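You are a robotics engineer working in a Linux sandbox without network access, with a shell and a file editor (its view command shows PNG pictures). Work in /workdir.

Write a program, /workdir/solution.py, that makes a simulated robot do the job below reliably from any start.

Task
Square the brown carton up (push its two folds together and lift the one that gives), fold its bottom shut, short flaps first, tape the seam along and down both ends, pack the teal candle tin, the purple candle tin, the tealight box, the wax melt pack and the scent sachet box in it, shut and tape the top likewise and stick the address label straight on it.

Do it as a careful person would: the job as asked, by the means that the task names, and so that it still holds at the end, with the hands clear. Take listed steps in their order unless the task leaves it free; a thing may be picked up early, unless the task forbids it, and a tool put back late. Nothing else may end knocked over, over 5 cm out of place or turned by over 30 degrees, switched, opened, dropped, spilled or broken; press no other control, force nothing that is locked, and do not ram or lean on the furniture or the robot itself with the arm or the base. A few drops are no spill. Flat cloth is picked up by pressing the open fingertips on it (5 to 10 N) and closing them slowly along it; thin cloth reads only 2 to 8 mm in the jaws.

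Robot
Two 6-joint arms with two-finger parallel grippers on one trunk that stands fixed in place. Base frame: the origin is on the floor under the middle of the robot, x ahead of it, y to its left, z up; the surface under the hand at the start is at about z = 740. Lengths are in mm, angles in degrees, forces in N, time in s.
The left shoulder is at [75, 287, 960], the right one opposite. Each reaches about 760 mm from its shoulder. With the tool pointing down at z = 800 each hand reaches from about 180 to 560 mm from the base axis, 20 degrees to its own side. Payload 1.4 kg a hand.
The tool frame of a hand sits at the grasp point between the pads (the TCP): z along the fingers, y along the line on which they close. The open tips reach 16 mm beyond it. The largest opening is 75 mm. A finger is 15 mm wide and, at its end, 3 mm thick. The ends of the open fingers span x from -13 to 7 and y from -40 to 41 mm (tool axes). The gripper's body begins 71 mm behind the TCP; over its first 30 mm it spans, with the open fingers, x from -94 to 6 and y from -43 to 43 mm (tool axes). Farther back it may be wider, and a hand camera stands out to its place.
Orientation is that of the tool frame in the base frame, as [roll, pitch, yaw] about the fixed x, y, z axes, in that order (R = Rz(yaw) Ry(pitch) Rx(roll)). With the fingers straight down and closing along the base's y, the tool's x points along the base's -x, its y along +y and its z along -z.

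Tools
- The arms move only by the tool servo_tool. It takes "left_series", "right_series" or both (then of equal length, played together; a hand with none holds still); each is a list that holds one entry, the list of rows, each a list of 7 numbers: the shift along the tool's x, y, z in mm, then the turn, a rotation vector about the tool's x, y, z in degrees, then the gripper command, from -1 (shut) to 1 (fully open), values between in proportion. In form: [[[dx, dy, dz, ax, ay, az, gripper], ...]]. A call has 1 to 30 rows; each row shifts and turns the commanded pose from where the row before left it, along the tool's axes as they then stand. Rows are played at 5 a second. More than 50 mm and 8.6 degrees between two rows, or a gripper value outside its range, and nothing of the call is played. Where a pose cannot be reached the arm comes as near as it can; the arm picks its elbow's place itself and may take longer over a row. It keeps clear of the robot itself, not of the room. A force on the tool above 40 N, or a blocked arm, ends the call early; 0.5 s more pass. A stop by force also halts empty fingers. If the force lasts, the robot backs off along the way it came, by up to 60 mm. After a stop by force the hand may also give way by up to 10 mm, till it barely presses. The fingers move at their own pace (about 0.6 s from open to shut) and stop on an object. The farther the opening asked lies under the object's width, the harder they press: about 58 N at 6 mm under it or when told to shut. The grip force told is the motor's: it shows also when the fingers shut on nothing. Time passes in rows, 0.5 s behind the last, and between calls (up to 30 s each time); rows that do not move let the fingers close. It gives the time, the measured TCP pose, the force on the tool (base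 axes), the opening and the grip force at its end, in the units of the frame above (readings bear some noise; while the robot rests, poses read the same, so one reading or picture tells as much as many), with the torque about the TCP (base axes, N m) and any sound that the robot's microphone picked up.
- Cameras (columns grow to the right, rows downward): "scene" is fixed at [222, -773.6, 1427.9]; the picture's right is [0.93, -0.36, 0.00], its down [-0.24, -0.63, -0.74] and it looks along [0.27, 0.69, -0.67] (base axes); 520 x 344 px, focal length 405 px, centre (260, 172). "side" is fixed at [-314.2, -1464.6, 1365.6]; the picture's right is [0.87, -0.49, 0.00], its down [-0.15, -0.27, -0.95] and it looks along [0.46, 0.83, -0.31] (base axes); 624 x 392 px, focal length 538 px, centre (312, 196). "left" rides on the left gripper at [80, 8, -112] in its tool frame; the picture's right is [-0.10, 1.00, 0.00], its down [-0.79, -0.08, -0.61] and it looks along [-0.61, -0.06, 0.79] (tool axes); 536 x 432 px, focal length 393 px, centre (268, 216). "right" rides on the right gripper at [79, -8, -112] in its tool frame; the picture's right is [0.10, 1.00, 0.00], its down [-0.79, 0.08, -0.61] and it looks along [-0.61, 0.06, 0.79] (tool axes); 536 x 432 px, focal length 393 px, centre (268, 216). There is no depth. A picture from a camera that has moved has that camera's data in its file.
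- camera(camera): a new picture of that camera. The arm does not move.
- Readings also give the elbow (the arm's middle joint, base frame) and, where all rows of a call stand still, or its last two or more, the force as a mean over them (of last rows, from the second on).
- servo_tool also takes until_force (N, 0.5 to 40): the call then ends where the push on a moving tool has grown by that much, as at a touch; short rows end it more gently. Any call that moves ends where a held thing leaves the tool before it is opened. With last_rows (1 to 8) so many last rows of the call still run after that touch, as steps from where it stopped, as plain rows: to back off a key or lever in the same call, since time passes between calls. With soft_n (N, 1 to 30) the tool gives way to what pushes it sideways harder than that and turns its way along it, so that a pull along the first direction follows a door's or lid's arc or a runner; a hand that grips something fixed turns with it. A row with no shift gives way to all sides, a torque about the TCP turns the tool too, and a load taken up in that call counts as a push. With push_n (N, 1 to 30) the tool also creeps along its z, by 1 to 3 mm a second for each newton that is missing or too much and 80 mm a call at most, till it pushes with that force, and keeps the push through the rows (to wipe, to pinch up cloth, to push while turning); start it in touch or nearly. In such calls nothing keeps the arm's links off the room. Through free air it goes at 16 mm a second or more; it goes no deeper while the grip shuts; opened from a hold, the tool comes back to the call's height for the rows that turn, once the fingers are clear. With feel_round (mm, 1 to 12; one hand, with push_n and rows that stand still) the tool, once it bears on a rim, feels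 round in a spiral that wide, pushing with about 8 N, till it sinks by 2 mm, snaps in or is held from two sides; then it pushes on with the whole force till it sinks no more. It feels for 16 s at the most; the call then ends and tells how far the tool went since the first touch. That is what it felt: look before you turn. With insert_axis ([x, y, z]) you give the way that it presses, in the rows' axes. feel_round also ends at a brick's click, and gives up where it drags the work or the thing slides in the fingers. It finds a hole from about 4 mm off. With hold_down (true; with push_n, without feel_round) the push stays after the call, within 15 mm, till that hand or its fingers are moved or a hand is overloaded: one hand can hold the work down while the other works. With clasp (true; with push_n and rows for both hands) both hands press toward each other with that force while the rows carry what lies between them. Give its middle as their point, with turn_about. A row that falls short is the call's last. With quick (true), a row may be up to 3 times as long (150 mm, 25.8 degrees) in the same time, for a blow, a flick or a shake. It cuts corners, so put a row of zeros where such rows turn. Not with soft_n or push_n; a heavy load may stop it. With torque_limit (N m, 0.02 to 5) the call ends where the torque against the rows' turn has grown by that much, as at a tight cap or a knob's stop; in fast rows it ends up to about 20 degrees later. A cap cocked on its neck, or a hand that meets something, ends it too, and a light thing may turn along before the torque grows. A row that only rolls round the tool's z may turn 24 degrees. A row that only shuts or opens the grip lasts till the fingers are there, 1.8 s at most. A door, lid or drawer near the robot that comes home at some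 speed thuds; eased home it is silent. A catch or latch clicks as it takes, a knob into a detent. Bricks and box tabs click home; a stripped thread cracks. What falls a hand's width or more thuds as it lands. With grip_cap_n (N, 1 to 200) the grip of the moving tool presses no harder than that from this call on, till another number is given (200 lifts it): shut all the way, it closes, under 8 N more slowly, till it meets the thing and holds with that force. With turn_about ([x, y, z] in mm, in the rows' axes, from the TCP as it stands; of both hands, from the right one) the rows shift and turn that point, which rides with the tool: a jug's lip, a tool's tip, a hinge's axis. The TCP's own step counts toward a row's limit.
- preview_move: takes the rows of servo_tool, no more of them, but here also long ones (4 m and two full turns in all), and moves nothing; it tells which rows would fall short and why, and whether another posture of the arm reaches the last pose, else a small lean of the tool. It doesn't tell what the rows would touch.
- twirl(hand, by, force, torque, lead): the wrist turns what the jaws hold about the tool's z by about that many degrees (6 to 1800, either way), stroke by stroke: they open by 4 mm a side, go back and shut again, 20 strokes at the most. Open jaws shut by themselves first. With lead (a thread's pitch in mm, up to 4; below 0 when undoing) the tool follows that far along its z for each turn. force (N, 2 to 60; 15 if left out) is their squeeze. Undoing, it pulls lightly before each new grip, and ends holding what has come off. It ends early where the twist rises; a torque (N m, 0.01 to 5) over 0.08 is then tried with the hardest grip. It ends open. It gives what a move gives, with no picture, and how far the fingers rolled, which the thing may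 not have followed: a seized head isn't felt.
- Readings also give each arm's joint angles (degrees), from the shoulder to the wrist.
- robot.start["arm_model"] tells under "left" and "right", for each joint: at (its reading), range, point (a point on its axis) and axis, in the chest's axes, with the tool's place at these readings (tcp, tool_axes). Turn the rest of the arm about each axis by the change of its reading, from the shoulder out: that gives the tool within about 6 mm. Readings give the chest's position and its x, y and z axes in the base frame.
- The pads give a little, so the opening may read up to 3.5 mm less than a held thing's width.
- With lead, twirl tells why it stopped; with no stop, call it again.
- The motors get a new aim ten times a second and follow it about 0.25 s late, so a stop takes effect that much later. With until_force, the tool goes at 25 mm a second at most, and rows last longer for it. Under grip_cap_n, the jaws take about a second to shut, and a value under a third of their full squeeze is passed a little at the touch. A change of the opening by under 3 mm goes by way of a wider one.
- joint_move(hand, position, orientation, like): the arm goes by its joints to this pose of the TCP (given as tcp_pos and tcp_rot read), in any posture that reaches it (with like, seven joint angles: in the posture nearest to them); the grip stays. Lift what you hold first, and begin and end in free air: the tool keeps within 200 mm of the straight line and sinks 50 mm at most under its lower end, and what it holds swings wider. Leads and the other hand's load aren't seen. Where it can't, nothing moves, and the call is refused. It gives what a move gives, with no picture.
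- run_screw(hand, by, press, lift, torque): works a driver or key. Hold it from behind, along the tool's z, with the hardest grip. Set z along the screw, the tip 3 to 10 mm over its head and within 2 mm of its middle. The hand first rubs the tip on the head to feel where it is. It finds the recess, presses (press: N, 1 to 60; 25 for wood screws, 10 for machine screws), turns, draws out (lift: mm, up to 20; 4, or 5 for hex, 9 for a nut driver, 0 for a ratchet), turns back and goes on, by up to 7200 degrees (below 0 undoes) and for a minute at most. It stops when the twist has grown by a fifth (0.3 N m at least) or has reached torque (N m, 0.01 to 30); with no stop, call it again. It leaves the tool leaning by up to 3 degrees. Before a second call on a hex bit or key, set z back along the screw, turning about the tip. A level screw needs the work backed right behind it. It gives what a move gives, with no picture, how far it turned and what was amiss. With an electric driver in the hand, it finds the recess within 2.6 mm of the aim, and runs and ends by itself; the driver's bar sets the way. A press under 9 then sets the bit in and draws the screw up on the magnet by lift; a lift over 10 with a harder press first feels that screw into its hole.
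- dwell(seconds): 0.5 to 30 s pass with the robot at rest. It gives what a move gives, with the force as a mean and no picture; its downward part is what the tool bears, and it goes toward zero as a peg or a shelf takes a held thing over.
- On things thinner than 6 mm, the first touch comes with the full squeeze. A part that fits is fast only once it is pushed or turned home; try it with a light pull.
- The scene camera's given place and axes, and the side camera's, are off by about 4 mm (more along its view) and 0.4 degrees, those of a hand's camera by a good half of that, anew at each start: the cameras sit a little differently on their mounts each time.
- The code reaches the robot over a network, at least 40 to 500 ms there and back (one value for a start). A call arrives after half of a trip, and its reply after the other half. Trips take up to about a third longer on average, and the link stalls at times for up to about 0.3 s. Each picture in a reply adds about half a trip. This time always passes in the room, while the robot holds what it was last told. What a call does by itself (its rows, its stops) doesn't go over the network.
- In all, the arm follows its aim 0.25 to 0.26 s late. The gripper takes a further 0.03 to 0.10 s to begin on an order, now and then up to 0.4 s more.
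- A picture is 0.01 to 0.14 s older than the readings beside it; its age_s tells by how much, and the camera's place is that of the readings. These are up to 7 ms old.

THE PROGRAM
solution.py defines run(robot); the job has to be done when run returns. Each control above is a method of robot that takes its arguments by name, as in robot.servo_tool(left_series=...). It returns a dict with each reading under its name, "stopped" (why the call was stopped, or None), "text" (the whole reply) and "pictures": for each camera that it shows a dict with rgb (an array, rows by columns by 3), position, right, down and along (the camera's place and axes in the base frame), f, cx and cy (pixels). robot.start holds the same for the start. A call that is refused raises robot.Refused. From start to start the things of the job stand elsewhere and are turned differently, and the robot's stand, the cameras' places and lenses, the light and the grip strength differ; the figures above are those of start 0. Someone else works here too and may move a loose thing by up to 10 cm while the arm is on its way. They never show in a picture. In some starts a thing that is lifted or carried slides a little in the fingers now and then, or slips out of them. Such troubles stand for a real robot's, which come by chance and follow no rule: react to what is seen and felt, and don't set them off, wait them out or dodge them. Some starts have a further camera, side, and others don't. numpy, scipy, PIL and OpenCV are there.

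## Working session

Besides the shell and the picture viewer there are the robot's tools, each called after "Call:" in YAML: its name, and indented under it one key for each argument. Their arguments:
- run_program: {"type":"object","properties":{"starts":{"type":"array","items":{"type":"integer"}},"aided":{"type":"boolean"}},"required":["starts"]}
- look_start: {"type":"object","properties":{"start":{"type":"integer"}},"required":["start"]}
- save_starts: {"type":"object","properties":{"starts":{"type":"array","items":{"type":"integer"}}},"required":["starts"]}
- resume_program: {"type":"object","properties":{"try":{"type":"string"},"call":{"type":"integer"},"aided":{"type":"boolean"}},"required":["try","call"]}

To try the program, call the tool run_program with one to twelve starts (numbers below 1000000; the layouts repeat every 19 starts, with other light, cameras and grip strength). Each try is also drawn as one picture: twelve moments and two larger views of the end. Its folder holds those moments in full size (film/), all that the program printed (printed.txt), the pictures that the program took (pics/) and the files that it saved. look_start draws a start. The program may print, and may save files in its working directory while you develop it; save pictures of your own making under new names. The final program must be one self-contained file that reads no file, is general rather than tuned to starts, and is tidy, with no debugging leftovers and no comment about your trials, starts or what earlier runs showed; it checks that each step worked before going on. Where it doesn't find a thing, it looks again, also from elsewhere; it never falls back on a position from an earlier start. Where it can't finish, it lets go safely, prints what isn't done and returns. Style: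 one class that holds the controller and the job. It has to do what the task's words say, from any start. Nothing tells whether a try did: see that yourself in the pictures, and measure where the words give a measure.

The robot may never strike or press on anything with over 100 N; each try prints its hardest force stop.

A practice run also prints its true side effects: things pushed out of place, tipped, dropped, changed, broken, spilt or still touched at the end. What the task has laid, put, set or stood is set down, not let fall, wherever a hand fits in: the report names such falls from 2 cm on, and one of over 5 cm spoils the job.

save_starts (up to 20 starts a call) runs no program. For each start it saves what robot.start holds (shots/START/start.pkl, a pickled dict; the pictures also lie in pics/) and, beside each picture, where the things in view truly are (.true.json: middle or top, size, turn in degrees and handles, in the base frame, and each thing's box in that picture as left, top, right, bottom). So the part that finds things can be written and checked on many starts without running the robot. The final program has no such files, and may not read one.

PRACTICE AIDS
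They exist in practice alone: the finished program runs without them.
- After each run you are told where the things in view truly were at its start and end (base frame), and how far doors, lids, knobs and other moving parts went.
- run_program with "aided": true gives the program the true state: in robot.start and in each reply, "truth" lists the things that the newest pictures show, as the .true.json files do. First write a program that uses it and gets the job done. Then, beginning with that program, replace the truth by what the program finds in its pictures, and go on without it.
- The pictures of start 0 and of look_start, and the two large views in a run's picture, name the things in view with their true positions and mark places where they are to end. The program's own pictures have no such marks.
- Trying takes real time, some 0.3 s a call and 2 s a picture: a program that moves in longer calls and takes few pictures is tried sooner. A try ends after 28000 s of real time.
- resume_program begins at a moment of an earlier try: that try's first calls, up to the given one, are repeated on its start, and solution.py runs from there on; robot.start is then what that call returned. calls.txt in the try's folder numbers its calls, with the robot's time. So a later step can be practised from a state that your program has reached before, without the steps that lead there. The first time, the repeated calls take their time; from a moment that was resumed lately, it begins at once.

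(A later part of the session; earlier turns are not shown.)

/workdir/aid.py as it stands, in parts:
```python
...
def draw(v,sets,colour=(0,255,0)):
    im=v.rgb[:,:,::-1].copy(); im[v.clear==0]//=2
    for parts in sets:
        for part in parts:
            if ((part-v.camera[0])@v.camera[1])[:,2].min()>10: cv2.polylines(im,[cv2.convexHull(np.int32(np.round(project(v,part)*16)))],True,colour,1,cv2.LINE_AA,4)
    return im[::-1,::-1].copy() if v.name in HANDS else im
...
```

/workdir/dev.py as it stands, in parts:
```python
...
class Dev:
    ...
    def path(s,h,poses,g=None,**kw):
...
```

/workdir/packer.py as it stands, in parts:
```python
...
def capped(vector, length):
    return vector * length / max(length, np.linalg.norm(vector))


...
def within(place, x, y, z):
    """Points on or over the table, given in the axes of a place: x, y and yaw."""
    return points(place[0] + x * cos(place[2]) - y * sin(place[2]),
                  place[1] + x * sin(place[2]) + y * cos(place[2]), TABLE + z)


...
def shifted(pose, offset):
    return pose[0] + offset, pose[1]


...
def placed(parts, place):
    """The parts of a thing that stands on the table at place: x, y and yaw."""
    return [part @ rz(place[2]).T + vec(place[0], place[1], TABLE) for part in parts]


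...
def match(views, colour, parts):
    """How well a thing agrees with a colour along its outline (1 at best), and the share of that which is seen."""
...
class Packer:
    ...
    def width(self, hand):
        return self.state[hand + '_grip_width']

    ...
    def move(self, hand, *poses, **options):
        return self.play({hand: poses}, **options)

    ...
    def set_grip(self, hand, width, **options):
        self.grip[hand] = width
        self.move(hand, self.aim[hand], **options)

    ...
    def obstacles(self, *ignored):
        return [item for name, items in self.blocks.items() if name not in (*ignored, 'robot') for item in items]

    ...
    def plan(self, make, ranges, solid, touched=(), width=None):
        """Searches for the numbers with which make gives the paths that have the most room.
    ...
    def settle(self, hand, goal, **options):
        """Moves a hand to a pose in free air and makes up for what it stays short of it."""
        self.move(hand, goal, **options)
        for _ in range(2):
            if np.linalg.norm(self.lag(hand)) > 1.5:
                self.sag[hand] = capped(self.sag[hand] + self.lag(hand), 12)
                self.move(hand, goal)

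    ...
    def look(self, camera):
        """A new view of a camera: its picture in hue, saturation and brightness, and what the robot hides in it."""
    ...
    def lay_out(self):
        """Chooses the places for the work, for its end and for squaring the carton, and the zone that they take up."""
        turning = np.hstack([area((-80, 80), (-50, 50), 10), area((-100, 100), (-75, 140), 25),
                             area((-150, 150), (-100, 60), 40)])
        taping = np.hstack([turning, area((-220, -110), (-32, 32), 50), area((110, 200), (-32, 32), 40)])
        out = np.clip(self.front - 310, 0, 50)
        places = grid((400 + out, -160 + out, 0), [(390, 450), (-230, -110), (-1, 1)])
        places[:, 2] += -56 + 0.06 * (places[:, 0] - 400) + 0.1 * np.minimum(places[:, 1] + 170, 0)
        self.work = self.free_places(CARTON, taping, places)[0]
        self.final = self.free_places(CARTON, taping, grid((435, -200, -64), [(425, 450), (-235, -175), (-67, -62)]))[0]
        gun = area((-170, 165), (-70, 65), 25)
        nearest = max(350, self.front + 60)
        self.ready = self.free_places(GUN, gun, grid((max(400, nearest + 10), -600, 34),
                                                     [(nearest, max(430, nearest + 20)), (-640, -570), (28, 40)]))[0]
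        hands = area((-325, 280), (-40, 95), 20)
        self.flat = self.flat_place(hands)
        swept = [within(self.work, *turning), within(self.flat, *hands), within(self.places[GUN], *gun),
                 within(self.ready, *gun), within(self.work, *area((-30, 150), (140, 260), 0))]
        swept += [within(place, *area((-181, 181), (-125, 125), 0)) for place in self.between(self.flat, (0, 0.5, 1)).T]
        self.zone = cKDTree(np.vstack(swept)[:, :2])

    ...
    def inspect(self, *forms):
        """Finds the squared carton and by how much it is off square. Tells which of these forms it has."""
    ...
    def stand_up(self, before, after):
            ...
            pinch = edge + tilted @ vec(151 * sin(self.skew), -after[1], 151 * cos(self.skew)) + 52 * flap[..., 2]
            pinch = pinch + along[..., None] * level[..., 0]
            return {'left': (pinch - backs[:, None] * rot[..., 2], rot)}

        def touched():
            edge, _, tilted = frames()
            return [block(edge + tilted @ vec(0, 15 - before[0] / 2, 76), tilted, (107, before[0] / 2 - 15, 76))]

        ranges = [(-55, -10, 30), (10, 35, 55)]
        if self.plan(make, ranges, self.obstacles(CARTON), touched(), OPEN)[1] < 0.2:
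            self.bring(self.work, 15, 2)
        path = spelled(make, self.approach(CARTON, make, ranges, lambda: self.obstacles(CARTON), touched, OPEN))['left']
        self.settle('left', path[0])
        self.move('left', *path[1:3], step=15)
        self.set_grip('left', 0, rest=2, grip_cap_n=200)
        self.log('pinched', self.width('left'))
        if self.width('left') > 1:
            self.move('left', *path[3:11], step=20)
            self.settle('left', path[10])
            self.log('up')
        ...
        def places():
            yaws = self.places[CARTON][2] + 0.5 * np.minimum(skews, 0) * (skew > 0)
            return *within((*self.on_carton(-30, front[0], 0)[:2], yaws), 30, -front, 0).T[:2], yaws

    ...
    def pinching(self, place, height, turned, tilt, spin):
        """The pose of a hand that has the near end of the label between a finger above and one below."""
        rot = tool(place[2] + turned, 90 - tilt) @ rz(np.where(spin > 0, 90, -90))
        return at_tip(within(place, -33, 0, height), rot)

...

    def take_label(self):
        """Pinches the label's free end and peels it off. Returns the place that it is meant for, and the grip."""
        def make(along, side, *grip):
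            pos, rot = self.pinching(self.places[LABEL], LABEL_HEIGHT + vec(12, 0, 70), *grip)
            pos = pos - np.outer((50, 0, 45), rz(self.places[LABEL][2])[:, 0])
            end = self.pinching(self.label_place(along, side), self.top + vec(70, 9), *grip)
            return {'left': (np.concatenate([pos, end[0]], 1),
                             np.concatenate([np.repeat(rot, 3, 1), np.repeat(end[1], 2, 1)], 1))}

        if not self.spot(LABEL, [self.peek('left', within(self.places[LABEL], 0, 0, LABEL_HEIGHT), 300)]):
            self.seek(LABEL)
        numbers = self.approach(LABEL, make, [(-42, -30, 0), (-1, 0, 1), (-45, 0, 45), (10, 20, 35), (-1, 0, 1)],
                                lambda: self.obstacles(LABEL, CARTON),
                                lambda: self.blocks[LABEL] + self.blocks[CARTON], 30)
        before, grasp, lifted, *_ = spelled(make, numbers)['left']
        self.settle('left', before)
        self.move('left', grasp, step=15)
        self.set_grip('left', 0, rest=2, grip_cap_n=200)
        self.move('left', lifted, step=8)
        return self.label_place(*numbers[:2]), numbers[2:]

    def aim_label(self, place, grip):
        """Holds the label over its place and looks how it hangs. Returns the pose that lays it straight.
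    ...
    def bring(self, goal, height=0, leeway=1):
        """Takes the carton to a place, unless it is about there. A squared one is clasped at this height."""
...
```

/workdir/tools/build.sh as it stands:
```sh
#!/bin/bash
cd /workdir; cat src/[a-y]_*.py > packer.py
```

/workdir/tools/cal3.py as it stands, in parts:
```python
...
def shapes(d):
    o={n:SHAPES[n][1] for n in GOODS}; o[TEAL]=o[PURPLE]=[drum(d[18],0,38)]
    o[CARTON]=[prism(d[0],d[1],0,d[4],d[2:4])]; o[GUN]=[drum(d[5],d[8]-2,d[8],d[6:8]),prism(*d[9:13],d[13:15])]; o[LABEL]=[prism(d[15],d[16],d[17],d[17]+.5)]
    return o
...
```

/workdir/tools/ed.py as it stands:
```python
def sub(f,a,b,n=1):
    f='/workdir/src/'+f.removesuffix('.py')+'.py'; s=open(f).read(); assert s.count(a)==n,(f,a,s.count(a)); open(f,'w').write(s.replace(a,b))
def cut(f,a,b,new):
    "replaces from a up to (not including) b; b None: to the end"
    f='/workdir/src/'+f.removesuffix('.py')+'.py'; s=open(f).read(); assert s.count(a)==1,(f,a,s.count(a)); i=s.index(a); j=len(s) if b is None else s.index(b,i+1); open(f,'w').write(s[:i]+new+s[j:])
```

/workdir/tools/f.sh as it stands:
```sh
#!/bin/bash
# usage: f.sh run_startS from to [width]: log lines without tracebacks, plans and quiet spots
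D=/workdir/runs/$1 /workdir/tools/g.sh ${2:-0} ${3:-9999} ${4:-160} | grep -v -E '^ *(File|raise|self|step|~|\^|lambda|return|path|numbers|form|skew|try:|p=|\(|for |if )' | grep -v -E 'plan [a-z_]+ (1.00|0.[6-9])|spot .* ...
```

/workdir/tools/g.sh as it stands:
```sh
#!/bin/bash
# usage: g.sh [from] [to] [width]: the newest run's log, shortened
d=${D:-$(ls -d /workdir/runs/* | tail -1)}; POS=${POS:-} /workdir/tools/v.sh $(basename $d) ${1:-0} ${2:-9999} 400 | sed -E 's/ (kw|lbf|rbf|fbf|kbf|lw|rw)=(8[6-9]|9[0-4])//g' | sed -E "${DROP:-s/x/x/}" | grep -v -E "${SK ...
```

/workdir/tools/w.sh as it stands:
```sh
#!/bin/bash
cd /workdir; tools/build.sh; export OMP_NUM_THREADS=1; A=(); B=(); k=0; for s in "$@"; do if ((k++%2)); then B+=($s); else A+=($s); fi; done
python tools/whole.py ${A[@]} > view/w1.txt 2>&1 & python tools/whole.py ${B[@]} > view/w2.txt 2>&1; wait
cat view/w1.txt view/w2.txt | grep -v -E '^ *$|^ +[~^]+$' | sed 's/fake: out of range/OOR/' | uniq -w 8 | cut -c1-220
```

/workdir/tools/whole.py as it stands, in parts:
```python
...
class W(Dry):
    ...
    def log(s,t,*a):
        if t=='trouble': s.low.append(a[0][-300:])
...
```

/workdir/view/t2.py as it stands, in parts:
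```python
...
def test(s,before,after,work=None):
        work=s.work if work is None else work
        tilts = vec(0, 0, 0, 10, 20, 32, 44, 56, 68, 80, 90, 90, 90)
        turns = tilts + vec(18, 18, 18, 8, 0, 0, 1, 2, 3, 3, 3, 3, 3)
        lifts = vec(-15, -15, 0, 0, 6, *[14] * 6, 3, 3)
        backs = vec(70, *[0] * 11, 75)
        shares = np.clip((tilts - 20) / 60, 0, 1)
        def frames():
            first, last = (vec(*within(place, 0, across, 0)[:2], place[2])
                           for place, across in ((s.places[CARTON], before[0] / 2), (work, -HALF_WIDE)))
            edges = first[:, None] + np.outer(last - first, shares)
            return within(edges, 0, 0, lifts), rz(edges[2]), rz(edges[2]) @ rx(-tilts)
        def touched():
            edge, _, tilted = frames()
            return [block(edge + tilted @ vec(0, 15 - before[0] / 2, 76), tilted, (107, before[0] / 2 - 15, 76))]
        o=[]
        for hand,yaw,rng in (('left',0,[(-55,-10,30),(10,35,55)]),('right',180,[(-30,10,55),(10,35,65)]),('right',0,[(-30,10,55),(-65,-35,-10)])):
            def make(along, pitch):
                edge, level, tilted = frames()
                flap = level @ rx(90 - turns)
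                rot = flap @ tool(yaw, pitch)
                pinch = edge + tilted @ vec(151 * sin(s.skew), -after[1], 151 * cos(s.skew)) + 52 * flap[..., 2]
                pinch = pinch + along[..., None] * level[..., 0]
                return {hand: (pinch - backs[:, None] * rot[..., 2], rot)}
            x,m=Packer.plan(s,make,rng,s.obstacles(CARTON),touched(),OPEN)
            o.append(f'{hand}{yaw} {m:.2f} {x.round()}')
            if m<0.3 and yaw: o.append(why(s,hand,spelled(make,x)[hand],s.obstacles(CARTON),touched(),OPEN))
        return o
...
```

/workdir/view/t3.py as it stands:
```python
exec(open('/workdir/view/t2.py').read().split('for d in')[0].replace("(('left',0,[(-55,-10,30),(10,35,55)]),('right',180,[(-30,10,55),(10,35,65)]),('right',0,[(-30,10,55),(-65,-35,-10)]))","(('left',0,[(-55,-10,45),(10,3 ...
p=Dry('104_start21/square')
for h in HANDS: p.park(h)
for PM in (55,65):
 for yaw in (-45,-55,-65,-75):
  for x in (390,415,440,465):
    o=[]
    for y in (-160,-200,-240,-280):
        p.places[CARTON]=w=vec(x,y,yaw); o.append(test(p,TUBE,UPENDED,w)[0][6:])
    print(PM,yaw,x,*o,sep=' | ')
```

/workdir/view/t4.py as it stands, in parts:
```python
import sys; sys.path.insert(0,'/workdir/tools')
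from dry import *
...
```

```bash
cd /workdir; tools/f.sh 104_start25 757 805 200; echo; tools/f.sh 104_start26 940 1005 200; echo;  grep -h -E '^[0-9]+ (label|aim|hang|laid|askew)' runs/104_start{19,20,23,24,27,28,30,31}/log.txt | sed -E 's/ [LR]\([^)]*\)\([^)]*\)//g; s/ (kw|lbf|rbf|lw|rw|[fklr]tf|[fk]bf)=[0-9]+//g; s/ [cwst]\([^)]*\)y[-0-9]+t[0-9]+//g' | cut -c1-170
```

```text
757 tape contrast [36 37 36 36 36 37 37 37 38 37 38 37 37] [33 33 32 32 32 33 34] [33 32 31 32 31 32 31] C(506 -161 792)y-62t90 c(-35 43 26)y-74t1 c(24 48 25)y-53t7 ftf=90 ktf=90 rtf=90 s(-11 35 56)y1
##### tape2 call 757 t 1369.0 wall ser:91/650/221s cam:11/0/6s cpu 3s
773 hangs [18.4 7.9 -7.3 9.6 40.8 21.7] 1.0 A(468 -153 894)y-157t44 C(505 -161 792)y-62t90 c(-36 44 26)y-74t1 c(23 48 25)y-54t7 ftf=90 ktf=90 ltf=90 rtf=90 s(-11 34 56)y1t1 t(1 -26 25)y0t0 w(-26 -27 5
##### laid call 783 t 1419.0 wall ser:22/183/101s cam:4/0/4s cpu 1s
785 label [ 5.4 5.4 -12.2] [1. 0.9] A(463 -161 846)y-164t3 C(505 -161 792)y-62t90 c(-36 44 26)y-74t1 c(23 48 25)y-54t7 ftf=90 ktf=90 ltf=90 rtf=90 s(-11 34 55)y1t1 t(1 -26 25)y0t0 w(-26 -27 55)y-3t0
797 smoothed A(464 -161 845)y-164t0 C(505 -161 792)y-62t90 c(-36 44 26)y-74t1 c(23 48 25)y-54t7 ftf=90 ktf=90 ltf=90 rtf=90 s(-11 34 55)y1t1 t(1 -26 25)y0t0 w(-26 -27 55)y-3t0
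800 label [-0.8 0.9 -0.2] [1. 1.] A(464 -161 845)y-164t0 C(505 -161 792)y-62t90 c(-36 44 26)y-74t1 c(23 48 25)y-54t7 ftf=90 ktf=90 ltf=90 rtf=90 s(-11 34 55)y1t1 t(1 -26 25)y0t0 w(-26 -27 55)y-3t0
800 trouble Traceback (most recent call last):
packer.Failed: the label is askew
 A(464 -161 845)y-164t0 C(505 -161 792)y-62t90 c(-36 44 26)y-74t1 c(23 48 25)y-54t7 ftf=90 ktf=90 ltf=90 rtf=90 s(-11 34 55)y1t1 t(1 -26 25)y0t0 w(-26 -27 55)y-3t0
803 label [ 4.4 5.9 -12.5] [1. 1.] A(464 -161 845)y-164t0 C(505 -161 792)y-62t90 c(-36 44 26)y-74t1 c(23 48 25)y-54t7 ftf=90 ktf=90 ltf=90 rtf=90 s(-11 34 55)y1t1 t(1 -26 25)y0t0 w(-26 -27 55)y-3t0

940 tape contrast [36 36 35 36 36 38 37 36 36 36 37 37 39] [39 37 37 37 38 38 37] [32 31 31 32 32 32 31] C(521 -170 792)y-64t90 c(-21 42 25)y76t6 c(34 47 26)y-2t0 ftf=90 ktf=90 ltf=90 rtf=90 s(-9 39 5
##### tape2 call 940 t 1878.9 wall ser:99/687/302s cam:12/0/10s cpu 4s
955 hangs [22.6 -9.4 30.4 1.4 61.6 5.3] 0.05 C(521 -170 792)y-64t90 c(-21 42 25)y76t6 c(34 47 26)y-2t0 ftf=90 ktf=90 ltf=90 rtf=90 s(-9 39 56)y3t1 t(-1 -26 25)y-3t0 w(-25 -27 66)y-1t90
975 hangs [-4.1 -1.9 -6.1 19.9 15.5 -3.5] 0.0 C(521 -170 792)y-64t90 c(-21 42 25)y76t6 c(34 47 26)y-2t0 ftf=90 ktf=90 ltf=90 rtf=90 s(-9 39 56)y3t1 t(-1 -26 25)y-3t0 w(-25 -27 66)y-1t90
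##### laid call 988 t 1983.7 wall ser:36/364/73s cam:12/0/8s cpu 1s
990 label [0. 0. 0.] [0. 1.] C(521 -170 792)y-64t90 c(-21 42 25)y76t6 c(34 47 26)y-2t0 ftf=90 ktf=90 ltf=90 rtf=90 s(-9 39 56)y3t1 t(-1 -26 25)y-3t0 w(-25 -27 66)y-1t90
992 label [0. 0. 0.] [0. 0.9] C(521 -170 792)y-64t90 c(-21 42 25)y76t6 c(34 47 26)y-2t0 ftf=90 ktf=90 ltf=90 rtf=90 s(-9 39 56)y3t1 t(-1 -26 25)y-3t0 w(-25 -27 66)y-1t90
992 trouble Traceback (most recent call last):
packer.Failed: the label is not on the carton
 C(521 -170 792)y-64t90 c(-21 42 25)y76t6 c(34 47 26)y-2t0 ftf=90 ktf=90 ltf=90 rtf=90 s(-9 39 56)y3t1 t(-1 -26 25)y-3t0 w(-25 -27 66)y-1t90
995 label [0. 0. 0.] [0. 0.9] C(521 -170 792)y-64t90 c(-21 42 25)y76t6 c(34 47 26)y-2t0 ftf=90 ktf=90 ltf=90 rtf=90 s(-9 39 56)y3t1 t(-1 -26 25)y-3t0 w(-25 -27 66)y-1t90
997 label [-41. 63.8 -26.7] [0. 1.] C(521 -170 792)y-64t90 c(-21 42 25)y76t6 c(34 47 26)y-2t0 ftf=90 ktf=90 ltf=90 rtf=90 s(-9 39 56)y3t1 t(-1 -26 25)y-3t0 w(-25 -27 66)y-1t90
997 trouble Traceback (most recent call last):
packer.Failed: the label is not on the carton
 C(521 -170 792)y-64t90 c(-21 42 25)y76t6 c(34 47 26)y-2t0 ftf=90 ktf=90 ltf=90 rtf=90 s(-9 39 56)y3t1 t(-1 -26 25)y-3t0 w(-25 -27 66)y-1t90
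1000 label [ 4.2 48.9 -25.3] [0. 0.9] C(521 -170 792)y-64t90 c(-21 42 25)y76t6 c(34 47 26)y-2t0 ftf=90 ktf=90 ltf=90 rtf=90 s(-9 39 56)y3t1 t(-1 -26 25)y-3t0 w(-25 -27 66)y-1t90
1002 label [0. 0. 0.] [0. 0.9] C(521 -170 792)y-64t90 c(-21 42 25)y76t6 c(34 47 26)y-2t0 ftf=90 ktf=90 ltf=90 rtf=90 s(-9 39 56)y3t1 t(-1 -26 25)y-3t0 w(-25 -27 66)y-1t90
1002 trouble Traceback (most recent call last):
packer.Failed: the label is not on the carton
 C(521 -170 792)y-64t90 c(-21 42 25)y76t6 c(34 47 26)y-2t0 ftf=90 ktf=90 ltf=90 rtf=90 s(-9 39 56)y3t1 t(-1 -26 25)y-3t0 w(-25 -27 66)y-1t90
1005 spot tape gun (424 -601 32) moved (18 9 -0) 1.00 0.65 err (8 16 1)

813 hangs [14.9 11.7 -6.8  1.5 33.7  0.3] 1.0 A(388 -170 901)y-153t33 C(504 -165 792)y-64t90
825 label [1.7 5.5 0.7] [1.  0.9] A(390 -175 845)y-153t0 C(504 -165 792)y-64t90
840 label [ 0.2 -0.9 -0.6] [1. 1.] A(390 -175 845)y-153t0 C(504 -165 792)y-64t90
890 hangs [ 19.9   5.7 -21.3   5.4  38.7   6.1] 0.88 A(362 -202 898)y-153t34 C(485 -194 792)y-63t90
901 label [-4.7  4.9 -0.2] [1.  0.9] A(364 -205 845)y-153t0 C(485 -194 792)y-63t90
916 label [-0.2 -0.5  0.1] [1. 1.] A(364 -205 845)y-153t0 C(485 -194 792)y-63t90
869 hangs [ -0.9   6.2   5.7  -5.   28.2 -10.1] 0.98 A(454 -139 897)y-154t34 C(508 -163 792)y-65t90
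880 label [ 5.1  6.2 -0. ] [1.  0.9] A(457 -142 845)y-154t0 C(509 -163 792)y-65t90
896 label [ 0.6 -1.1  0.2] [1. 1.] A(457 -142 845)y-154t0 C(509 -163 792)y-65t90
902 hangs [ 19.5  -2.3 -16.5   7.1  36.   13.8] 0.88 A(388 -173 900)y-152t32 C(507 -154 792)y-61t90
913 label [-6.8 -3.2 -1.7] [1. 1.] A(386 -177 845)y-151t0 C(507 -154 792)y-61t90
928 label [ 0.4 -1.4 -0.5] [1. 1.] A(386 -177 845)y-151t0 C(507 -154 792)y-61t90
915 hangs [ 16.1  -7.4  17.4   4.   15.4 -13.7] 0.12 C(507 -160 792)y-63t90
937 hangs [ 1.5 -5.1 -4.   0.1 35.  -4.3] 0.98 A(385 -177 895)y-150t35 C(507 -160 792)y-63t90
948 label [-3.1 -5.   1.1] [1. 1.] A(388 -181 845)y-150t0 C(508 -161 792)y-63t90
963 label [-0.2 -1.9 -0. ] [1. 1.] A(388 -181 845)y-150t0 C(508 -161 792)y-63t90
849 hangs [ 7.6  4.9 -2.4  0.  32.7 -0.5] 1.0 A(386 -172 900)y-152t33 C(504 -160 792)y-62t90
860 label [ 0.8  1.3 -0. ] [1.  0.9] A(388 -177 845)y-152t0 C(504 -160 792)y-62t90
875 label [-0.4 -0.1  0.1] [1. 1.] A(388 -177 845)y-152t0 C(504 -160 792)y-62t90
762 hangs [-1.6  4.1  1.1 -0.8 30.9 -1.4] 1.0 A(381 -171 898)y-156t32 C(500 -170 792)y-65t90
774 label [-2.   2.6 -0.7] [1. 1.] A(382 -175 845)y-156t0 C(500 -171 792)y-65t90
789 label [-0.7  0.4  0.2] [1. 1.] A(382 -175 845)y-156t0 C(500 -171 792)y-65t90
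883 hangs [ 21.3  -2.3 -14.4 -36.8 -10.4  16. ] 0.45 A(394 -172 897)y-156t32 C(511 -169 792)y-65t90
895 label [-2.1  2.2 -1.2] [1.  0.9] A(394 -178 845)y-156t0 C(511 -169 792)y-65t90
910 label [-0.1 -0.1  0.2] [1. 1.] A(394 -178 845)y-156t0 C(511 -169 792)y-65t90
```

```bash
cd /workdir; grep -E '^9(4[0-9]|[5-7][0-9]) |!! 9[4-7]' runs/104_start26/log.txt | sed -E 's/ C\(.*//' | cut -c1-200; grep -E '^(89[89]|9[0-3][0-9]) |!! 9[0-3]' runs/104_start27/log.txt | sed -E 's/ C\(.*//' | cut -c1-200; ls runs/104_start26/*9[4-7][0-9]*.jpg runs/104_start27/*9[0-3][0-9]*.jpg | tr '\n' ' '; grep -n "LABEL_HEIGHT =" src/*.py; grep -n "LABEL:" src/a_sight.py
```

```text
940 tape contrast [36 36 35 36 36 38 37 36 36 36 37 37 39] [39 37 37 37 38 38 37] [32 31 31 32 32 32 31] R(469 -397 954)(0 -0 1)
942 spot carton (444 -201 -64) moved (0 -0 0) 1.00 1.00 err ?
944 spot label (683 -34 24) moved (4 0 -0) 0.91 0.72 err (-8 3 0)
944 plan take_label 0.91 [-20.  -0. -32.  35.  -0.] 0.1s
946 spot label (680 -34 25) moved (-3 0 1) 0.98 0.72 err (-11 3 1)
955 hangs [22.6 -9.4 30.4  1.4 61.6  5.3] 0.05 L(389 -170 918)(2 -2 0) R(312 -245 995)(1 0 1)
958 spot label (683 -34 25) moved (3 -0 -1) 0.92 1.60 err (-9 4 1)
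962 spot carton (444 -201 -64) moved (-0 0 -0) 1.00 1.00 err ?
964 spot label (683 -35 25) moved (1 -1 0) 0.95 0.72 err (-9 3 1)
964 plan take_label 0.92 [-26.  -0. -32.  35.  -1.] 0.1s
966 spot label (681 -34 25) moved (-2 1 -0) 0.98 0.72 err (-11 4 1)
975 hangs [-4.1 -1.9 -6.1 19.9 15.5 -3.5] 0.0 L(386 -163 918)(2 -1 -0) R(310 -239 995)(-1 0 -1)
978 spot label FAILED
898 tape contrast [35 37 38 35 36 38 38 38 38 38 37 37 41] [40 37 37 37 37 37 37] [33 32 33 32 32 34 32] R(467 -389 950)(-3 1 -2)
900 spot carton (437 -199 -63) moved (0 -0 0) 1.00 1.00 err ?
902 spot label (601 86 -27) moved (9 -2 0) 1.00 0.52 err (1 -4 -1)
902 plan take_label 1.00 [-42.   0.  -8.  20.   0.] 0.1s
904 spot label (598 87 -27) moved (-3 1 0) 1.00 0.80 err (-2 -3 -1)
915 hangs [ 16.1  -7.4  17.4   4.   15.4 -13.7] 0.12 L(434 -117 918)(0 1 -0) R(355 -200 996)(2 1 1)
918 spot label (603 88 -28) moved (5 1 -1) 0.91 1.63 err (-0 -2 -1)
922 spot carton (437 -199 -63) moved (-0 0 -0) 1.00 1.00 err ?
924 spot label (604 86 -28) moved (1 -2 0) 0.97 0.53 err (1 -4 -1)
924 plan take_label 1.00 [-40.  -0.  12.  26.  -0.] 0.1s
926 spot label (601 87 -27) moved (-3 1 1) 1.00 0.73 err (-2 -3 -0)
937 hangs [ 1.5 -5.1 -4.   0.1 35.  -4.3] 0.98 L(373 -151 918)(1 1 -0) R(296 -233 1000)(-1 0 -0) A(385 -177 895)y-150t35
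runs/104_start26/s955_right.jpg runs/104_start26/s975_right.jpg runs/104_start26/v942_scene.jpg runs/104_start26/v944_left.jpg runs/104_start26/v946_scene.jpg runs/104_start26/v957_right.jpg runs/104_start26/v958_scene.jpg runs/104_start26/v962_scene.jpg runs/104_start26/v964_left.jpg runs/104_start26/v966_scene.jpg runs/104_start26/v977_right.jpg runs/104_start26/v978_scene.jpg runs/104_start27/s915_right.jpg runs/104_start27/s937_right.jpg runs/104_start27/v900_scene.jpg runs/104_start27/v902_left.jpg runs/104_start27/v904_scene.jpg runs/104_start27/v917_right.jpg runs/104_start27/v918_scene.jpg runs/104_start27/v922_scene.jpg runs/104_start27/v924_left.jpg runs/104_start27/v926_scene.jpg src/a_head.py:72:LABEL_HEIGHT = 75.0                                      # over the table, on its feeder
274:          LABEL: ('white', [prism(102, 62, 74, 75)])}
281:        LABEL: [prism(122, 120, 0, 75, (35, 0)), prism(100, 60, 72, 77)]}
```

```bash
cd /workdir; R=runs/104_start26; Q=runs/104_start27; python3 tools/mont.py view/a.png 3 0.8 $R/v944_left.jpg $R/v946_scene.jpg $R/v977_right.jpg $Q/v902_left.jpg $Q/v904_scene.jpg $Q/v917_right.jpg; sed -n '/def spot/,/def approach/p' src/c_survey.py; sed -n '/def settle/,$p' src/b_motion.py; sed -n '/def calibrate/,/def park/p' src/c_survey.py
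```

```text
    def spot(self, name, views, needed=0.62):
        """Takes note of a thing if the views show it, be it near its last place or elsewhere."""
        colour, parts = self.shapes[name]
        last = self.places.get(name)

        def guesses():
            if last is not None:
                yield last
            yield from (place for _, place in consensus(views, colour, parts, self.behind)[:1])

        best = None
        for guess in guesses():
            place = fit(views, colour, lambda place: placed(parts, place), guess, (18, 8, 4))
            marks = [match([view], colour, placed(parts, place)) for view in views]
            agreed = max([agreed for agreed, share in marks if share > 0.25], default=0)
            if agreed > needed:
                best, needed = place, agreed + 0.08
            if agreed > 0.85:
                break
        if best is not None:
            if name != GUN and last is not None:
                best[2] = last[2] + wrap(best[2] - last[2], 180) * (len(parts[0]) < 24)
            self.note(name, best)
        return best is not None

    def approach(self, name, make, ranges, solid, touched, width, cameras=('scene',)):
    def settle(self, hand, goal, **options):
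        """Moves a hand to a pose in free air and makes up for what it stays short of it."""
        self.move(hand, goal, **options)
        for _ in range(2):
            if np.linalg.norm(self.lag(hand)) > 1.5:
                self.sag[hand] = capped(self.sag[hand] + self.lag(hand), 12)
                self.move(hand, goal)
    def calibrate(self, views):
        """Finds the things, and the errors of arms and cameras that make all views agree on their places."""
        sights = []
        for name, (colour, parts) in self.shapes.items():
            found = consensus(views, colour, parts, self.behind)
            if found:
                self.places[name] = found[0][1]
                sights += [(view, name, rim(view, colour, placed(parts, place), 5)) for view, place in found]
        self.adjust(views, sights)
        sights = []
        for name, place in self.places.items():
            colour, parts = self.shapes[name]
            for view in views:
                agreed, share = match([view], colour, placed(parts, place))
                if agreed > 0.5 and share > 0.2:
                    sights.append((view, name, rim(view, colour, placed(parts, place), 3)))
        self.adjust(views, sights)

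    def adjust(self, views, sights):
        """Refines errors and places so that each (view, thing, rim) fits."""
        values = {**self.error, **self.places}
        ends = np.cumsum([len(value) for value in values.values()])
        spans = {name: slice(end - len(values[name]), end) for name, end in zip(values, ends)}
        known = {}

        def residuals(numbers):
            keys = [(k, *numbers[spans[view.name]], *numbers[spans[name]]) for k, (view, name, _) in enumerate(sights)]
            for key, (view, name, pixels) in zip(keys, sights):
                if key not in known:
                    view.camera = true_camera(view, numbers[spans[view.name]])
                    known[key] = misfit(view, pixels[::len(pixels) // 40 + 1],
                                        placed(self.shapes[name][1], numbers[spans[name]]))
            return np.concatenate([known[key] for key in keys])

        places = np.concatenate(list(self.places.values()))
        spread = np.concatenate([ARM_SPREAD, ARM_SPREAD, SCENE_SPREAD]) / 10
        numbers = refine(residuals, np.concatenate(list(values.values())), np.concatenate([0 * spread, places]),
                         np.concatenate([spread, np.full(len(places), 20)]), 7)
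        for name, span in spans.items():
            (self.error if name in self.error else self.places)[name] = numbers[span]
        for view in views:
            view.camera = true_camera(view, self.error[view.name])

    def peek(self, hand, target, distance=380, stance=(0, 15, 0)):
        """Takes a hand to where its camera sees a point, and looks. The stance's yaw counts from the arm's heading."""
        toward = heading(target - vec(60, 300 * SIDE[hand], 0))

        def make(yaw, pitch, roll, away):
            rot = tool(toward + yaw, pitch, roll)
            return {hand: (target - rot @ CAMERA - away[..., None] * (rot @ SIGHT), rot)}

        ranges = [(value - span, value, value + span) for value, span in zip((*stance, distance), (50, 35, 35, 130))]
        numbers, mark = self.plan(make, ranges, self.obstacles())
        if mark > 0.4:
            self.gather({hand: spelled(make, numbers)[hand][0]}, self.grip[hand])
        return self.look(hand)

    def park(self, hand):
```

View /workdir/view/a.png

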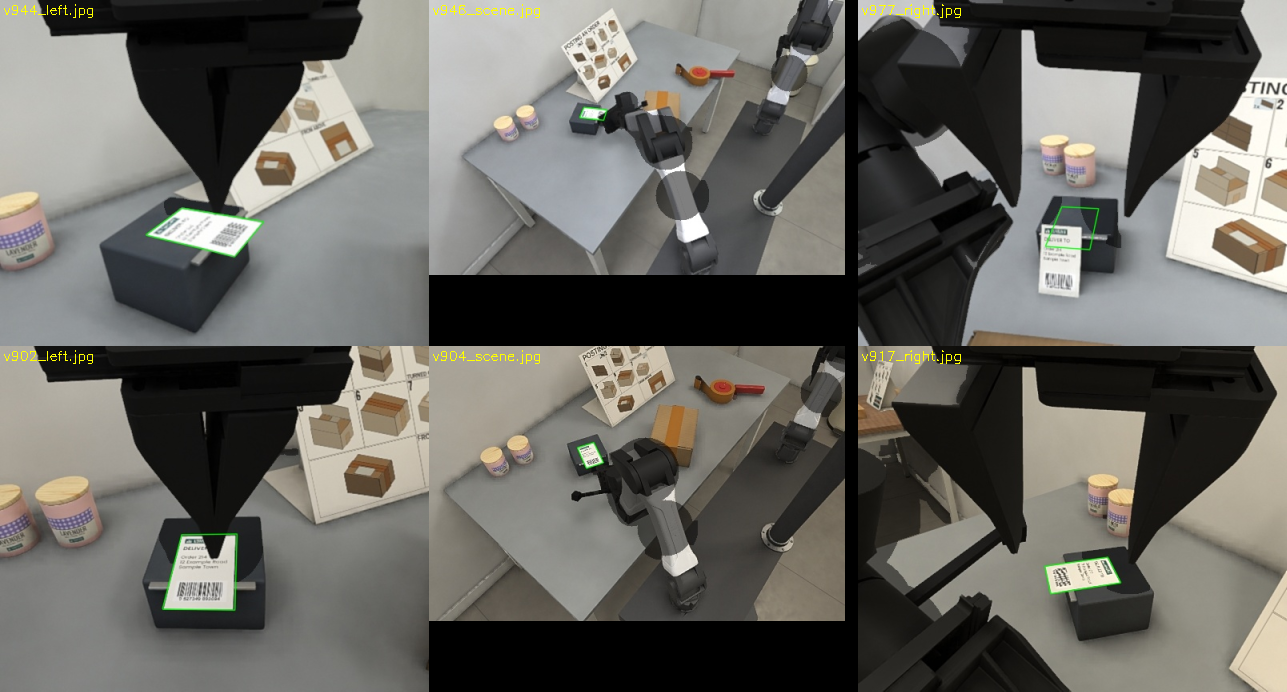

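```bash
cd /workdir; sed -i 's/return {hand: (pinch - backs\[:, None\] \* rot\[..., 2\], rot)}/return {hand: (pinch - (backs*(np.arange(13)>0))[:, None] * rot[..., 2] + 42*(np.arange(13)==0)[:,None]*flap[...,2], rot)}/' view/t2.py; sed -i 's/for PM in (55,65)/for PM in (55,60)/; s/(-45,-55,-65,-75)/(-55,-62)/; s/(390,415,440,465)/(390,405,420)/; s/(-160,-200,-240,-280)/(-160,-200,-220,-240)/' view/t3.py; python3 view/t3.py; sed -n '/def square(/,$p' src/e_square.py; sed -n '/def reshape/,/def on_carton/p' src/e_square.py; sed -n '/^def fit/,/^def consensus/p' src/a_sight.py; sed -n '/def gaps/,/def room/p' src/b_motion.py
```

```text
55 | -55 | 390 | 0.86 [-25.  55.] | -0.33 [-55.  55.] | -1.66 [-55.  55.] | -2.31 [-54.  51.]
55 | -55 | 405 | 1.00 [-30.  52.] | -0.13 [-55.  55.] | -0.75 [16. 53.] | -1.30 [-0. 55.]
55 | -55 | 420 | 1.00 [-26.  51.] | 0.19 [ 7. 55.] | 0.04 [14. 55.] | -0.51 [-2. 55.]
55 | -62 | 390 | 1.00 [-0. 50.] | 0.44 [-27.  55.] | 0.02 [-45.  55.] | -0.66 [-55.  55.]
55 | -62 | 405 | 1.00 [-22.  43.] | 0.93 [-29.  55.] | 0.54 [-50.  55.] | -0.46 [-55.  55.]
55 | -62 | 420 | 1.00 [-21.  46.] | 1.00 [-35.  51.] | 0.96 [-48.  55.] | 0.16 [-55.  55.]
60 | -55 | 390 | 1.00 [-15.  58.] | 0.14 [-49.  60.] | -0.85 [-55.  60.] | -1.57 [20. 60.]
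60 | -55 | 405 | 1.00 [-27.  52.] | 0.62 [-55.  60.] | -0.56 [-55.  60.] | -0.71 [19. 60.]
60 | -55 | 420 | 1.00 [-24.  52.] | 1.00 [-55.  60.] | 0.16 [14. 60.] | -0.01 [12. 60.]
60 | -62 | 390 | 1.00 [-1. 50.] | 0.55 [-11.  60.] | 0.25 [-33.  60.] | -0.23 [-55.  60.]
60 | -62 | 405 | 1.00 [-20.  44.] | 1.00 [-23.  57.] | 0.71 [-34.  60.] | 0.33 [-55.  60.]
60 | -62 | 420 | 1.00 [-21.  46.] | 1.00 [-26.  53.] | 1.00 [-34.  58.] | 0.85 [-55.  60.]
    def square(self):
        """Pushes the flat carton's folds together, lifts the right one and leads it over till the walls stay square.

        The fingertips meet the folds with their edges, which lets the folds turn. The right fold gives most easily
        when it is met just under its top. Returns whether the carton opened.
        """
        make, ranges = self.opening()
        numbers = self.approach(CARTON, make, ranges, lambda: self.obstacles('table', CARTON),
                                lambda: self.blocks['table'], 0)
        paths = spelled(make, numbers)
        place = self.places[CARTON]
        along = rz(place[2])[:, 0]
        levels = self.feel_level({hand: paths[hand][1] for hand in HANDS})
        self.log('levels', __import__('dev').f1(levels.values()))
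        stop, fold = (shifted(paths[hand][1], levels[hand] * UP) for hand in HANDS)
        self.move('left', pushing('left', stop, -3 * UP))
        self.move('right', shifted(fold, 9 * UP), shifted(fold, 3.5 * UP))
        met = self.feel({'right': -5 * along}, 16, 5)
        opened = None
        if met:
            ends = (self.tip('left') - within(place, -184, 0, 0)) @ along, (met['right'] - within(place, 184, 0, 0)) @ along
            fold = shifted(fold, (met['right'] - tip_of(fold)) @ along * along)
            paths = spelled(self.opening(place, ends)[0], numbers)
            for height, hardest in ((self.seat, 22), (self.seat + 1.3, 25), (self.seat - 1.3, 31)):
                opened = self.prise(stop, shifted(fold, height * UP), hardest, paths)
                self.log('opened', opened, height)
                if opened is not False:
                    break
        if not opened:
            self.seat += bool(met) * (-1 if opened is None else 0.7)
            self.play({hand: [shifted(self.pose(hand), (10 * -SIDE[hand]) * along + height * UP) for height in (5, 70)]
                       for hand in HANDS}, step=15)
            return False
        for k in range(5, 10):
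            self.squeeze(paths['left'][k], paths['right'][k], np.interp(OPENING[k], (45, 70), (9, 5)), 3)
        for k in (10, 11):
            self.play({'left': [paths['left'][k]], 'right': [pushing('right', paths['right'][k], -2 * along - 2.5 * UP)]},
                      step=12)
        pos, rot = paths['left'][11]
        self.play({'left': [(pos - 52 * along + 15 * UP, rot), paths['left'][12]],
                   'right': [pushing('right', paths['right'][k], -along - 4 * UP) for k in (11, 12)]}, step=20)
        self.move('right', *[pushing('right', pose, -3 * UP) for pose in paths['right'][13:16]], step=10)
        self.log('over')
        self.wait(2)
        self.move('right', *paths['right'][16:], step=12)
        self.shift('right', 40 * UP + 30 * along)
        self.log('squared')
        self.places[CARTON] = vec(*within(place, ends[0] - 60, 0, 0)[:2], place[2])
        self.reshape(TUBE)
        return True
    def reshape(self, form, skew=0):
        """Takes note of the carton's form."""
        self.form, self.top, self.skew = form, form[1], skew
        self.shapes[CARTON] = 'brown', [carton(*form, skew)]
        self.note(CARTON, self.places[CARTON])

    def on_carton(self, along, across, height):
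def fit(views, colour, shape, guess, gates=(30, 10, 4)):
    """The numbers, near a guess, for which shape gives the parts that match a colour's outlines."""
    numbers = guess
    for gate in gates:
        rims = [(view, rim(view, colour, shape(numbers), gate)) for view in views]

        def residuals(trial):
            parts = shape(trial)
            return np.concatenate([misfit(view, pixels, parts) for view, pixels in rims])

        numbers = refine(residuals, numbers, guess, 6.0, 5)
    return numbers


def match(views, colour, parts):
    """How well a thing agrees with a colour along its outline (1 at best), and the share of that which is seen."""
    inner, outer, share = [], [], 0.0
    for view in views:
        size = magnification(view, parts)
        outlines = [project(view, part) for part in parts]
        ring = []
        for spots in outlines:
            corners = spots[cv2.convexHull(np.float32(spots), returnPoints=False)[:, 0]]
            closed = np.vstack([corners, corners[:1]])
            run = np.concatenate([[0], np.cumsum(np.linalg.norm(np.diff(closed, axis=0), axis=1))])
            stops = np.linspace(0, run[-1], 61)
            ring.append(np.stack([np.interp(stops, run, closed[:, k]) for k in (0, 1)], -1))
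        middles = np.vstack([(spots[1:] + spots[:-1]) / 2 for spots in ring])
        steps = np.vstack([np.diff(spots, axis=0) for spots in ring])
        normals = steps[:, ::-1] * (1, -1) / (np.linalg.norm(steps, axis=1)[:, None] + 1e-9) * (1.5 + 3 * size)
        bare = np.min([outside(middles + normals, spots) for spots in outlines], 0) > 0
        columns, rows = np.round(np.stack([middles - normals, middles + normals])[:, bare]).astype(int).transpose(2, 0, 1)
        height, width = view.clear.shape
        columns, rows = np.clip(columns, 0, width - 1), np.clip(rows, 0, height - 1)
        seen = (view.clear[rows, columns] > 1).all(0)
        within, without = patches(view, colour)[0][rows, columns][:, seen]
        inner += list(within)
        outer += list(without)
        share += seen.mean()
    return (np.mean(np.array(inner) > np.array(outer)) if inner else 0.0), share


def cover(view, colour, parts):
    """The share of a thing's inside that shows its colour; what is hidden counts half."""
    mask = patches(view, colour)[0]
    return np.mean([np.nan_to_num(sample(view, mask, (part + part.mean(0)) / 2), nan=0.5).mean() for part in parts])


def midst(pixels):
    return (pixels.min(0) + pixels.max(0)) / 2


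def search(view, colour, parts):
    """The places at which a thing matches a patch of its colour in a view, each with a mark for the match."""
    found = []
    for pixels in patches(view, colour)[1][:6]:
        guesses = []
        for part in parts:
            middle = part.mean(0)
            spots = cast(view, pixels, TABLE + middle[2])
            centre = cast(view, midst(pixels), TABLE + middle[2])
            span = np.ptp(spots, axis=0).max() / np.ptp(part, axis=0).max()
            if 0.3 < span < 3.5 and 120 < centre[0] < 900 and -850 < centre[1] < 560:
                shifts = (-45, 0, 45) if np.ptp(part[:, 0]) > 200 else [0]
                for yaw in range(-180, 180, 10) if len(parts) > 1 else range(-90, 90, 15) if len(part) < 24 else [0]:
                    place = vec(*(centre - rz(yaw) @ middle)[:2], yaw)
                    place += centre - cast(view, midst(project(view, placed([part], place)[0])), centre[2])
                    guesses += [place + (x, y, 0) for x in shifts for y in shifts]

        def cost(place):
            there = placed(parts, place)
            errors = np.abs(misfit(view, pixels, there)) / magnification(view, there)
            return np.minimum(errors, 30).mean() - 30 * cover(view, colour, there)

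        if guesses:
            place = fit([view], colour, lambda place: placed(parts, place), min(guesses, key=cost), (30, 12, 5))
            agreed, share = match([view], colour, placed(parts, place))
            if agreed > 0.6 and share > 0.3:
                found.append((place, (agreed - 0.6) / 0.4 * share))
    return found


def consensus(views, colour, parts, behind):
    def gaps(self, postures, width=None):
        """How much nearer the arms may come to the body, and to each other. An arm with no posture stays as it is."""
        hulls = {hand: self.hull(hand, self.told(hand, postures[hand]), width) for hand in postures}
        body = np.min([clearance(*balls, self.blocks['robot']) for balls in hulls.values()], 0)
        arms = spacing(*[hulls.get(hand) or self.hull(hand, self.told(hand, self.joints(hand))) for hand in HANDS])
        return np.nan_to_num(body) - BODY_GAP, np.nan_to_num(arms) - ARM_GAP

    def room(self, hand, joints):
```

```bash
cd /workdir; cat > view/e1.py <<'E'
import sys; sys.path.insert(0,'/workdir/tools')
from ed import *
sub('e_square',"[(390, 450), (-230, -110), (-1, 1)])\n","[(395, 450), (-230, -110), (-1, 1)])\n        places[:, 0] -= 0.25 * np.minimum(places[:, 1] + 160, 0)\n")
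sub('e_square',"0.1 * np.minimum(places[:, 1] + 170, 0)","0.15 * np.minimum(places[:, 1] + 160, 0)")
sub('e_square',"        backs = vec(70, *[0] * 11, 75)\n","        first, last = np.eye(13)[[0, -1], :, None]\n")
sub('e_square',"""            first, last = (vec(*within(place, 0, across, 0)[:2], place[2])
                           for place, across in ((self.places[CARTON], before[0] / 2), (self.work, -HALF_WIDE)))
            edges = first[:, None] + np.outer(last - first, shares)
""","""            start, end = (vec(*within(place, 0, across, 0)[:2], place[2])
                          for place, across in ((self.places[CARTON], before[0] / 2), (self.work, -HALF_WIDE)))
            edges = start[:, None] + np.outer(end - start, shares)
""")
sub('e_square',"        def make(along, pitch):\n            edge, level","        def make(along, pitch, slant):\n            edge, level")
sub('e_square',"""            pinch = pinch + along[..., None] * level[..., 0]
            return {'left': (pinch - backs[:, None] * rot[..., 2], rot)}
""","""            pinch = pinch + (along[..., None] - first * slant[..., None]) * level[..., 0]
            return {'left': (pinch + 44 * first * flap[..., 2] - 75 * last * rot[..., 2], rot)}
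""")
sub('e_square',"""        ranges = [(-55, -10, 30), (10, 35, 55)]
        if self.plan(make, ranges, self.obstacles(CARTON), touched(), OPEN)[1] < 0.2:
            self.bring(self.work, 15, 2)
""","""        ranges = [(-45, -10, 30), (10, 35, 58), (0, 35, 60)]
        for leeway in (2, 0.7):
            if self.plan(make, ranges, self.obstacles(CARTON), touched(), OPEN)[1] < 0.2 * leeway:
                self.bring(self.work, 15, leeway)
                self.inspect(before)
""")
sub('g_label',"""        self.settle('left', before)
        self.move('left', grasp, step=15)
        self.set_grip('left', 0, rest=2, grip_cap_n=200)
        self.move('left', lifted, step=8)
""","""        self.settle('left', before)
        off = self.sight_label()
        self.settle('left', shifted(grasp, off), step=15)
        self.set_grip('left', 0, rest=2, grip_cap_n=200)
        self.log('pinch', self.width('left'))
        self.move('left', shifted(lifted, off), step=8)
""")
sub('g_label',"    def take_label(self):",'''    def sight_label(self):
        """How far from its noted place the left hand sees the label from close by."""
        def shape(shift):
            return [part + shift for part in placed(self.shapes[LABEL][1], self.places[LABEL])]

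        views = [self.look('left')]
        shift = fit(views, 'white', shape, np.zeros(3), (18, 8, 4))
        agreed, share = match(views, 'white', shape(shift))
        self.log('sight', (shift @ rz(self.places[LABEL][2])).round(1), round(agreed, 2), round(share, 2))
        for view in views: cv2.imwrite(f's{view.call:03d}_{view.name}.jpg', __import__('aid').draw(view, [shape(shift)]))
        return capped(shift, 18) * (agreed > 0.8 and share > 0.3)

    def take_label(self):''')
sub('g_label',"within(place, -33, 0, height)","within(place, -32, 0, height)")
E
python3 view/e1.py; tools/w.sh 2 3 1 10 11 14 | grep -v slack | uniq | head -40
```

```text
Gave up: 'NoneType' object has no attribute 'patches'. Not done: lay the label on; press it down straight; put the tape gun back
2 flat [ 335. -240.  -95.] work [ 412. -230.  -65.] final [ 425. -220.  -65.] 31s
   |square stand_up:-0.69 
 |upend folding:0.24 |far |shut handling:-4.71 
 handling:0.05 
 hold_aside:0.47 |tape |upright |goods |near2 |shut2 |tape2  rim
    pixels = np.vstack(patches(view, colour)[1] + [np.zeros((0, 2))])
  File "/workdir/packer.py", line 435, in patches
    if colour not in view.patches:
AttributeError: 'NoneType' object has no attribute 'patches'
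  rim
    pixels = np.vstack(patches(view, colour)[1] + [np.zeros((0, 2))])
  File "/workdir/packer.py", line 435, in patches
    if colour not in view.patches:
AttributeError: 'NoneType' object has no attribute 'patches'
  rim
    pixels = np.vstack(patches(view, colour)[1] + [np.zeros((0, 2))])
  File "/workdir/packer.py", line 435, in patches
    if colour not in view.patches:
AttributeError: 'NoneType' object has no attribute 'patches'
 handling:-4.70 
 handling:0.14 
Gave up: 'NoneType' object has no attribute 'patches'. Not done: lay the label on; press it down straight; put the tape gun back
1 flat [ 385. -260.  -95.] work [ 401. -185.  -59.] final [ 431. -235.  -64.] 26s
   |square stand_up:0.25 |upend folding:0.39 |far |shut |tape |upright |goods |near2 |shut2 hold_aside:-0.17 
 |tape2  rim
    pixels = np.vstack(patches(view, colour)[1] + [np.zeros((0, 2))])
  File "/workdir/packer.py", line 435, in patches
    if colour not in view.patches:
AttributeError: 'NoneType' object has no attribute 'patches'
  rim
    pixels = np.vstack(patches(view, colour)[1] + [np.zeros((0, 2))])
  File "/workdir/packer.py", line 435, in patches
    if colour not in view.patches:
AttributeError: 'NoneType' object has no attribute 'patches'
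  rim
    pixels = np.vstack(patches(view, colour)[1] + [np.zeros((0, 2))])
  File "/workdir/packer.py", line 435, in patches
    if colour not in view.patches:
AttributeError: 'NoneType' object has no attribute 'patches'
```

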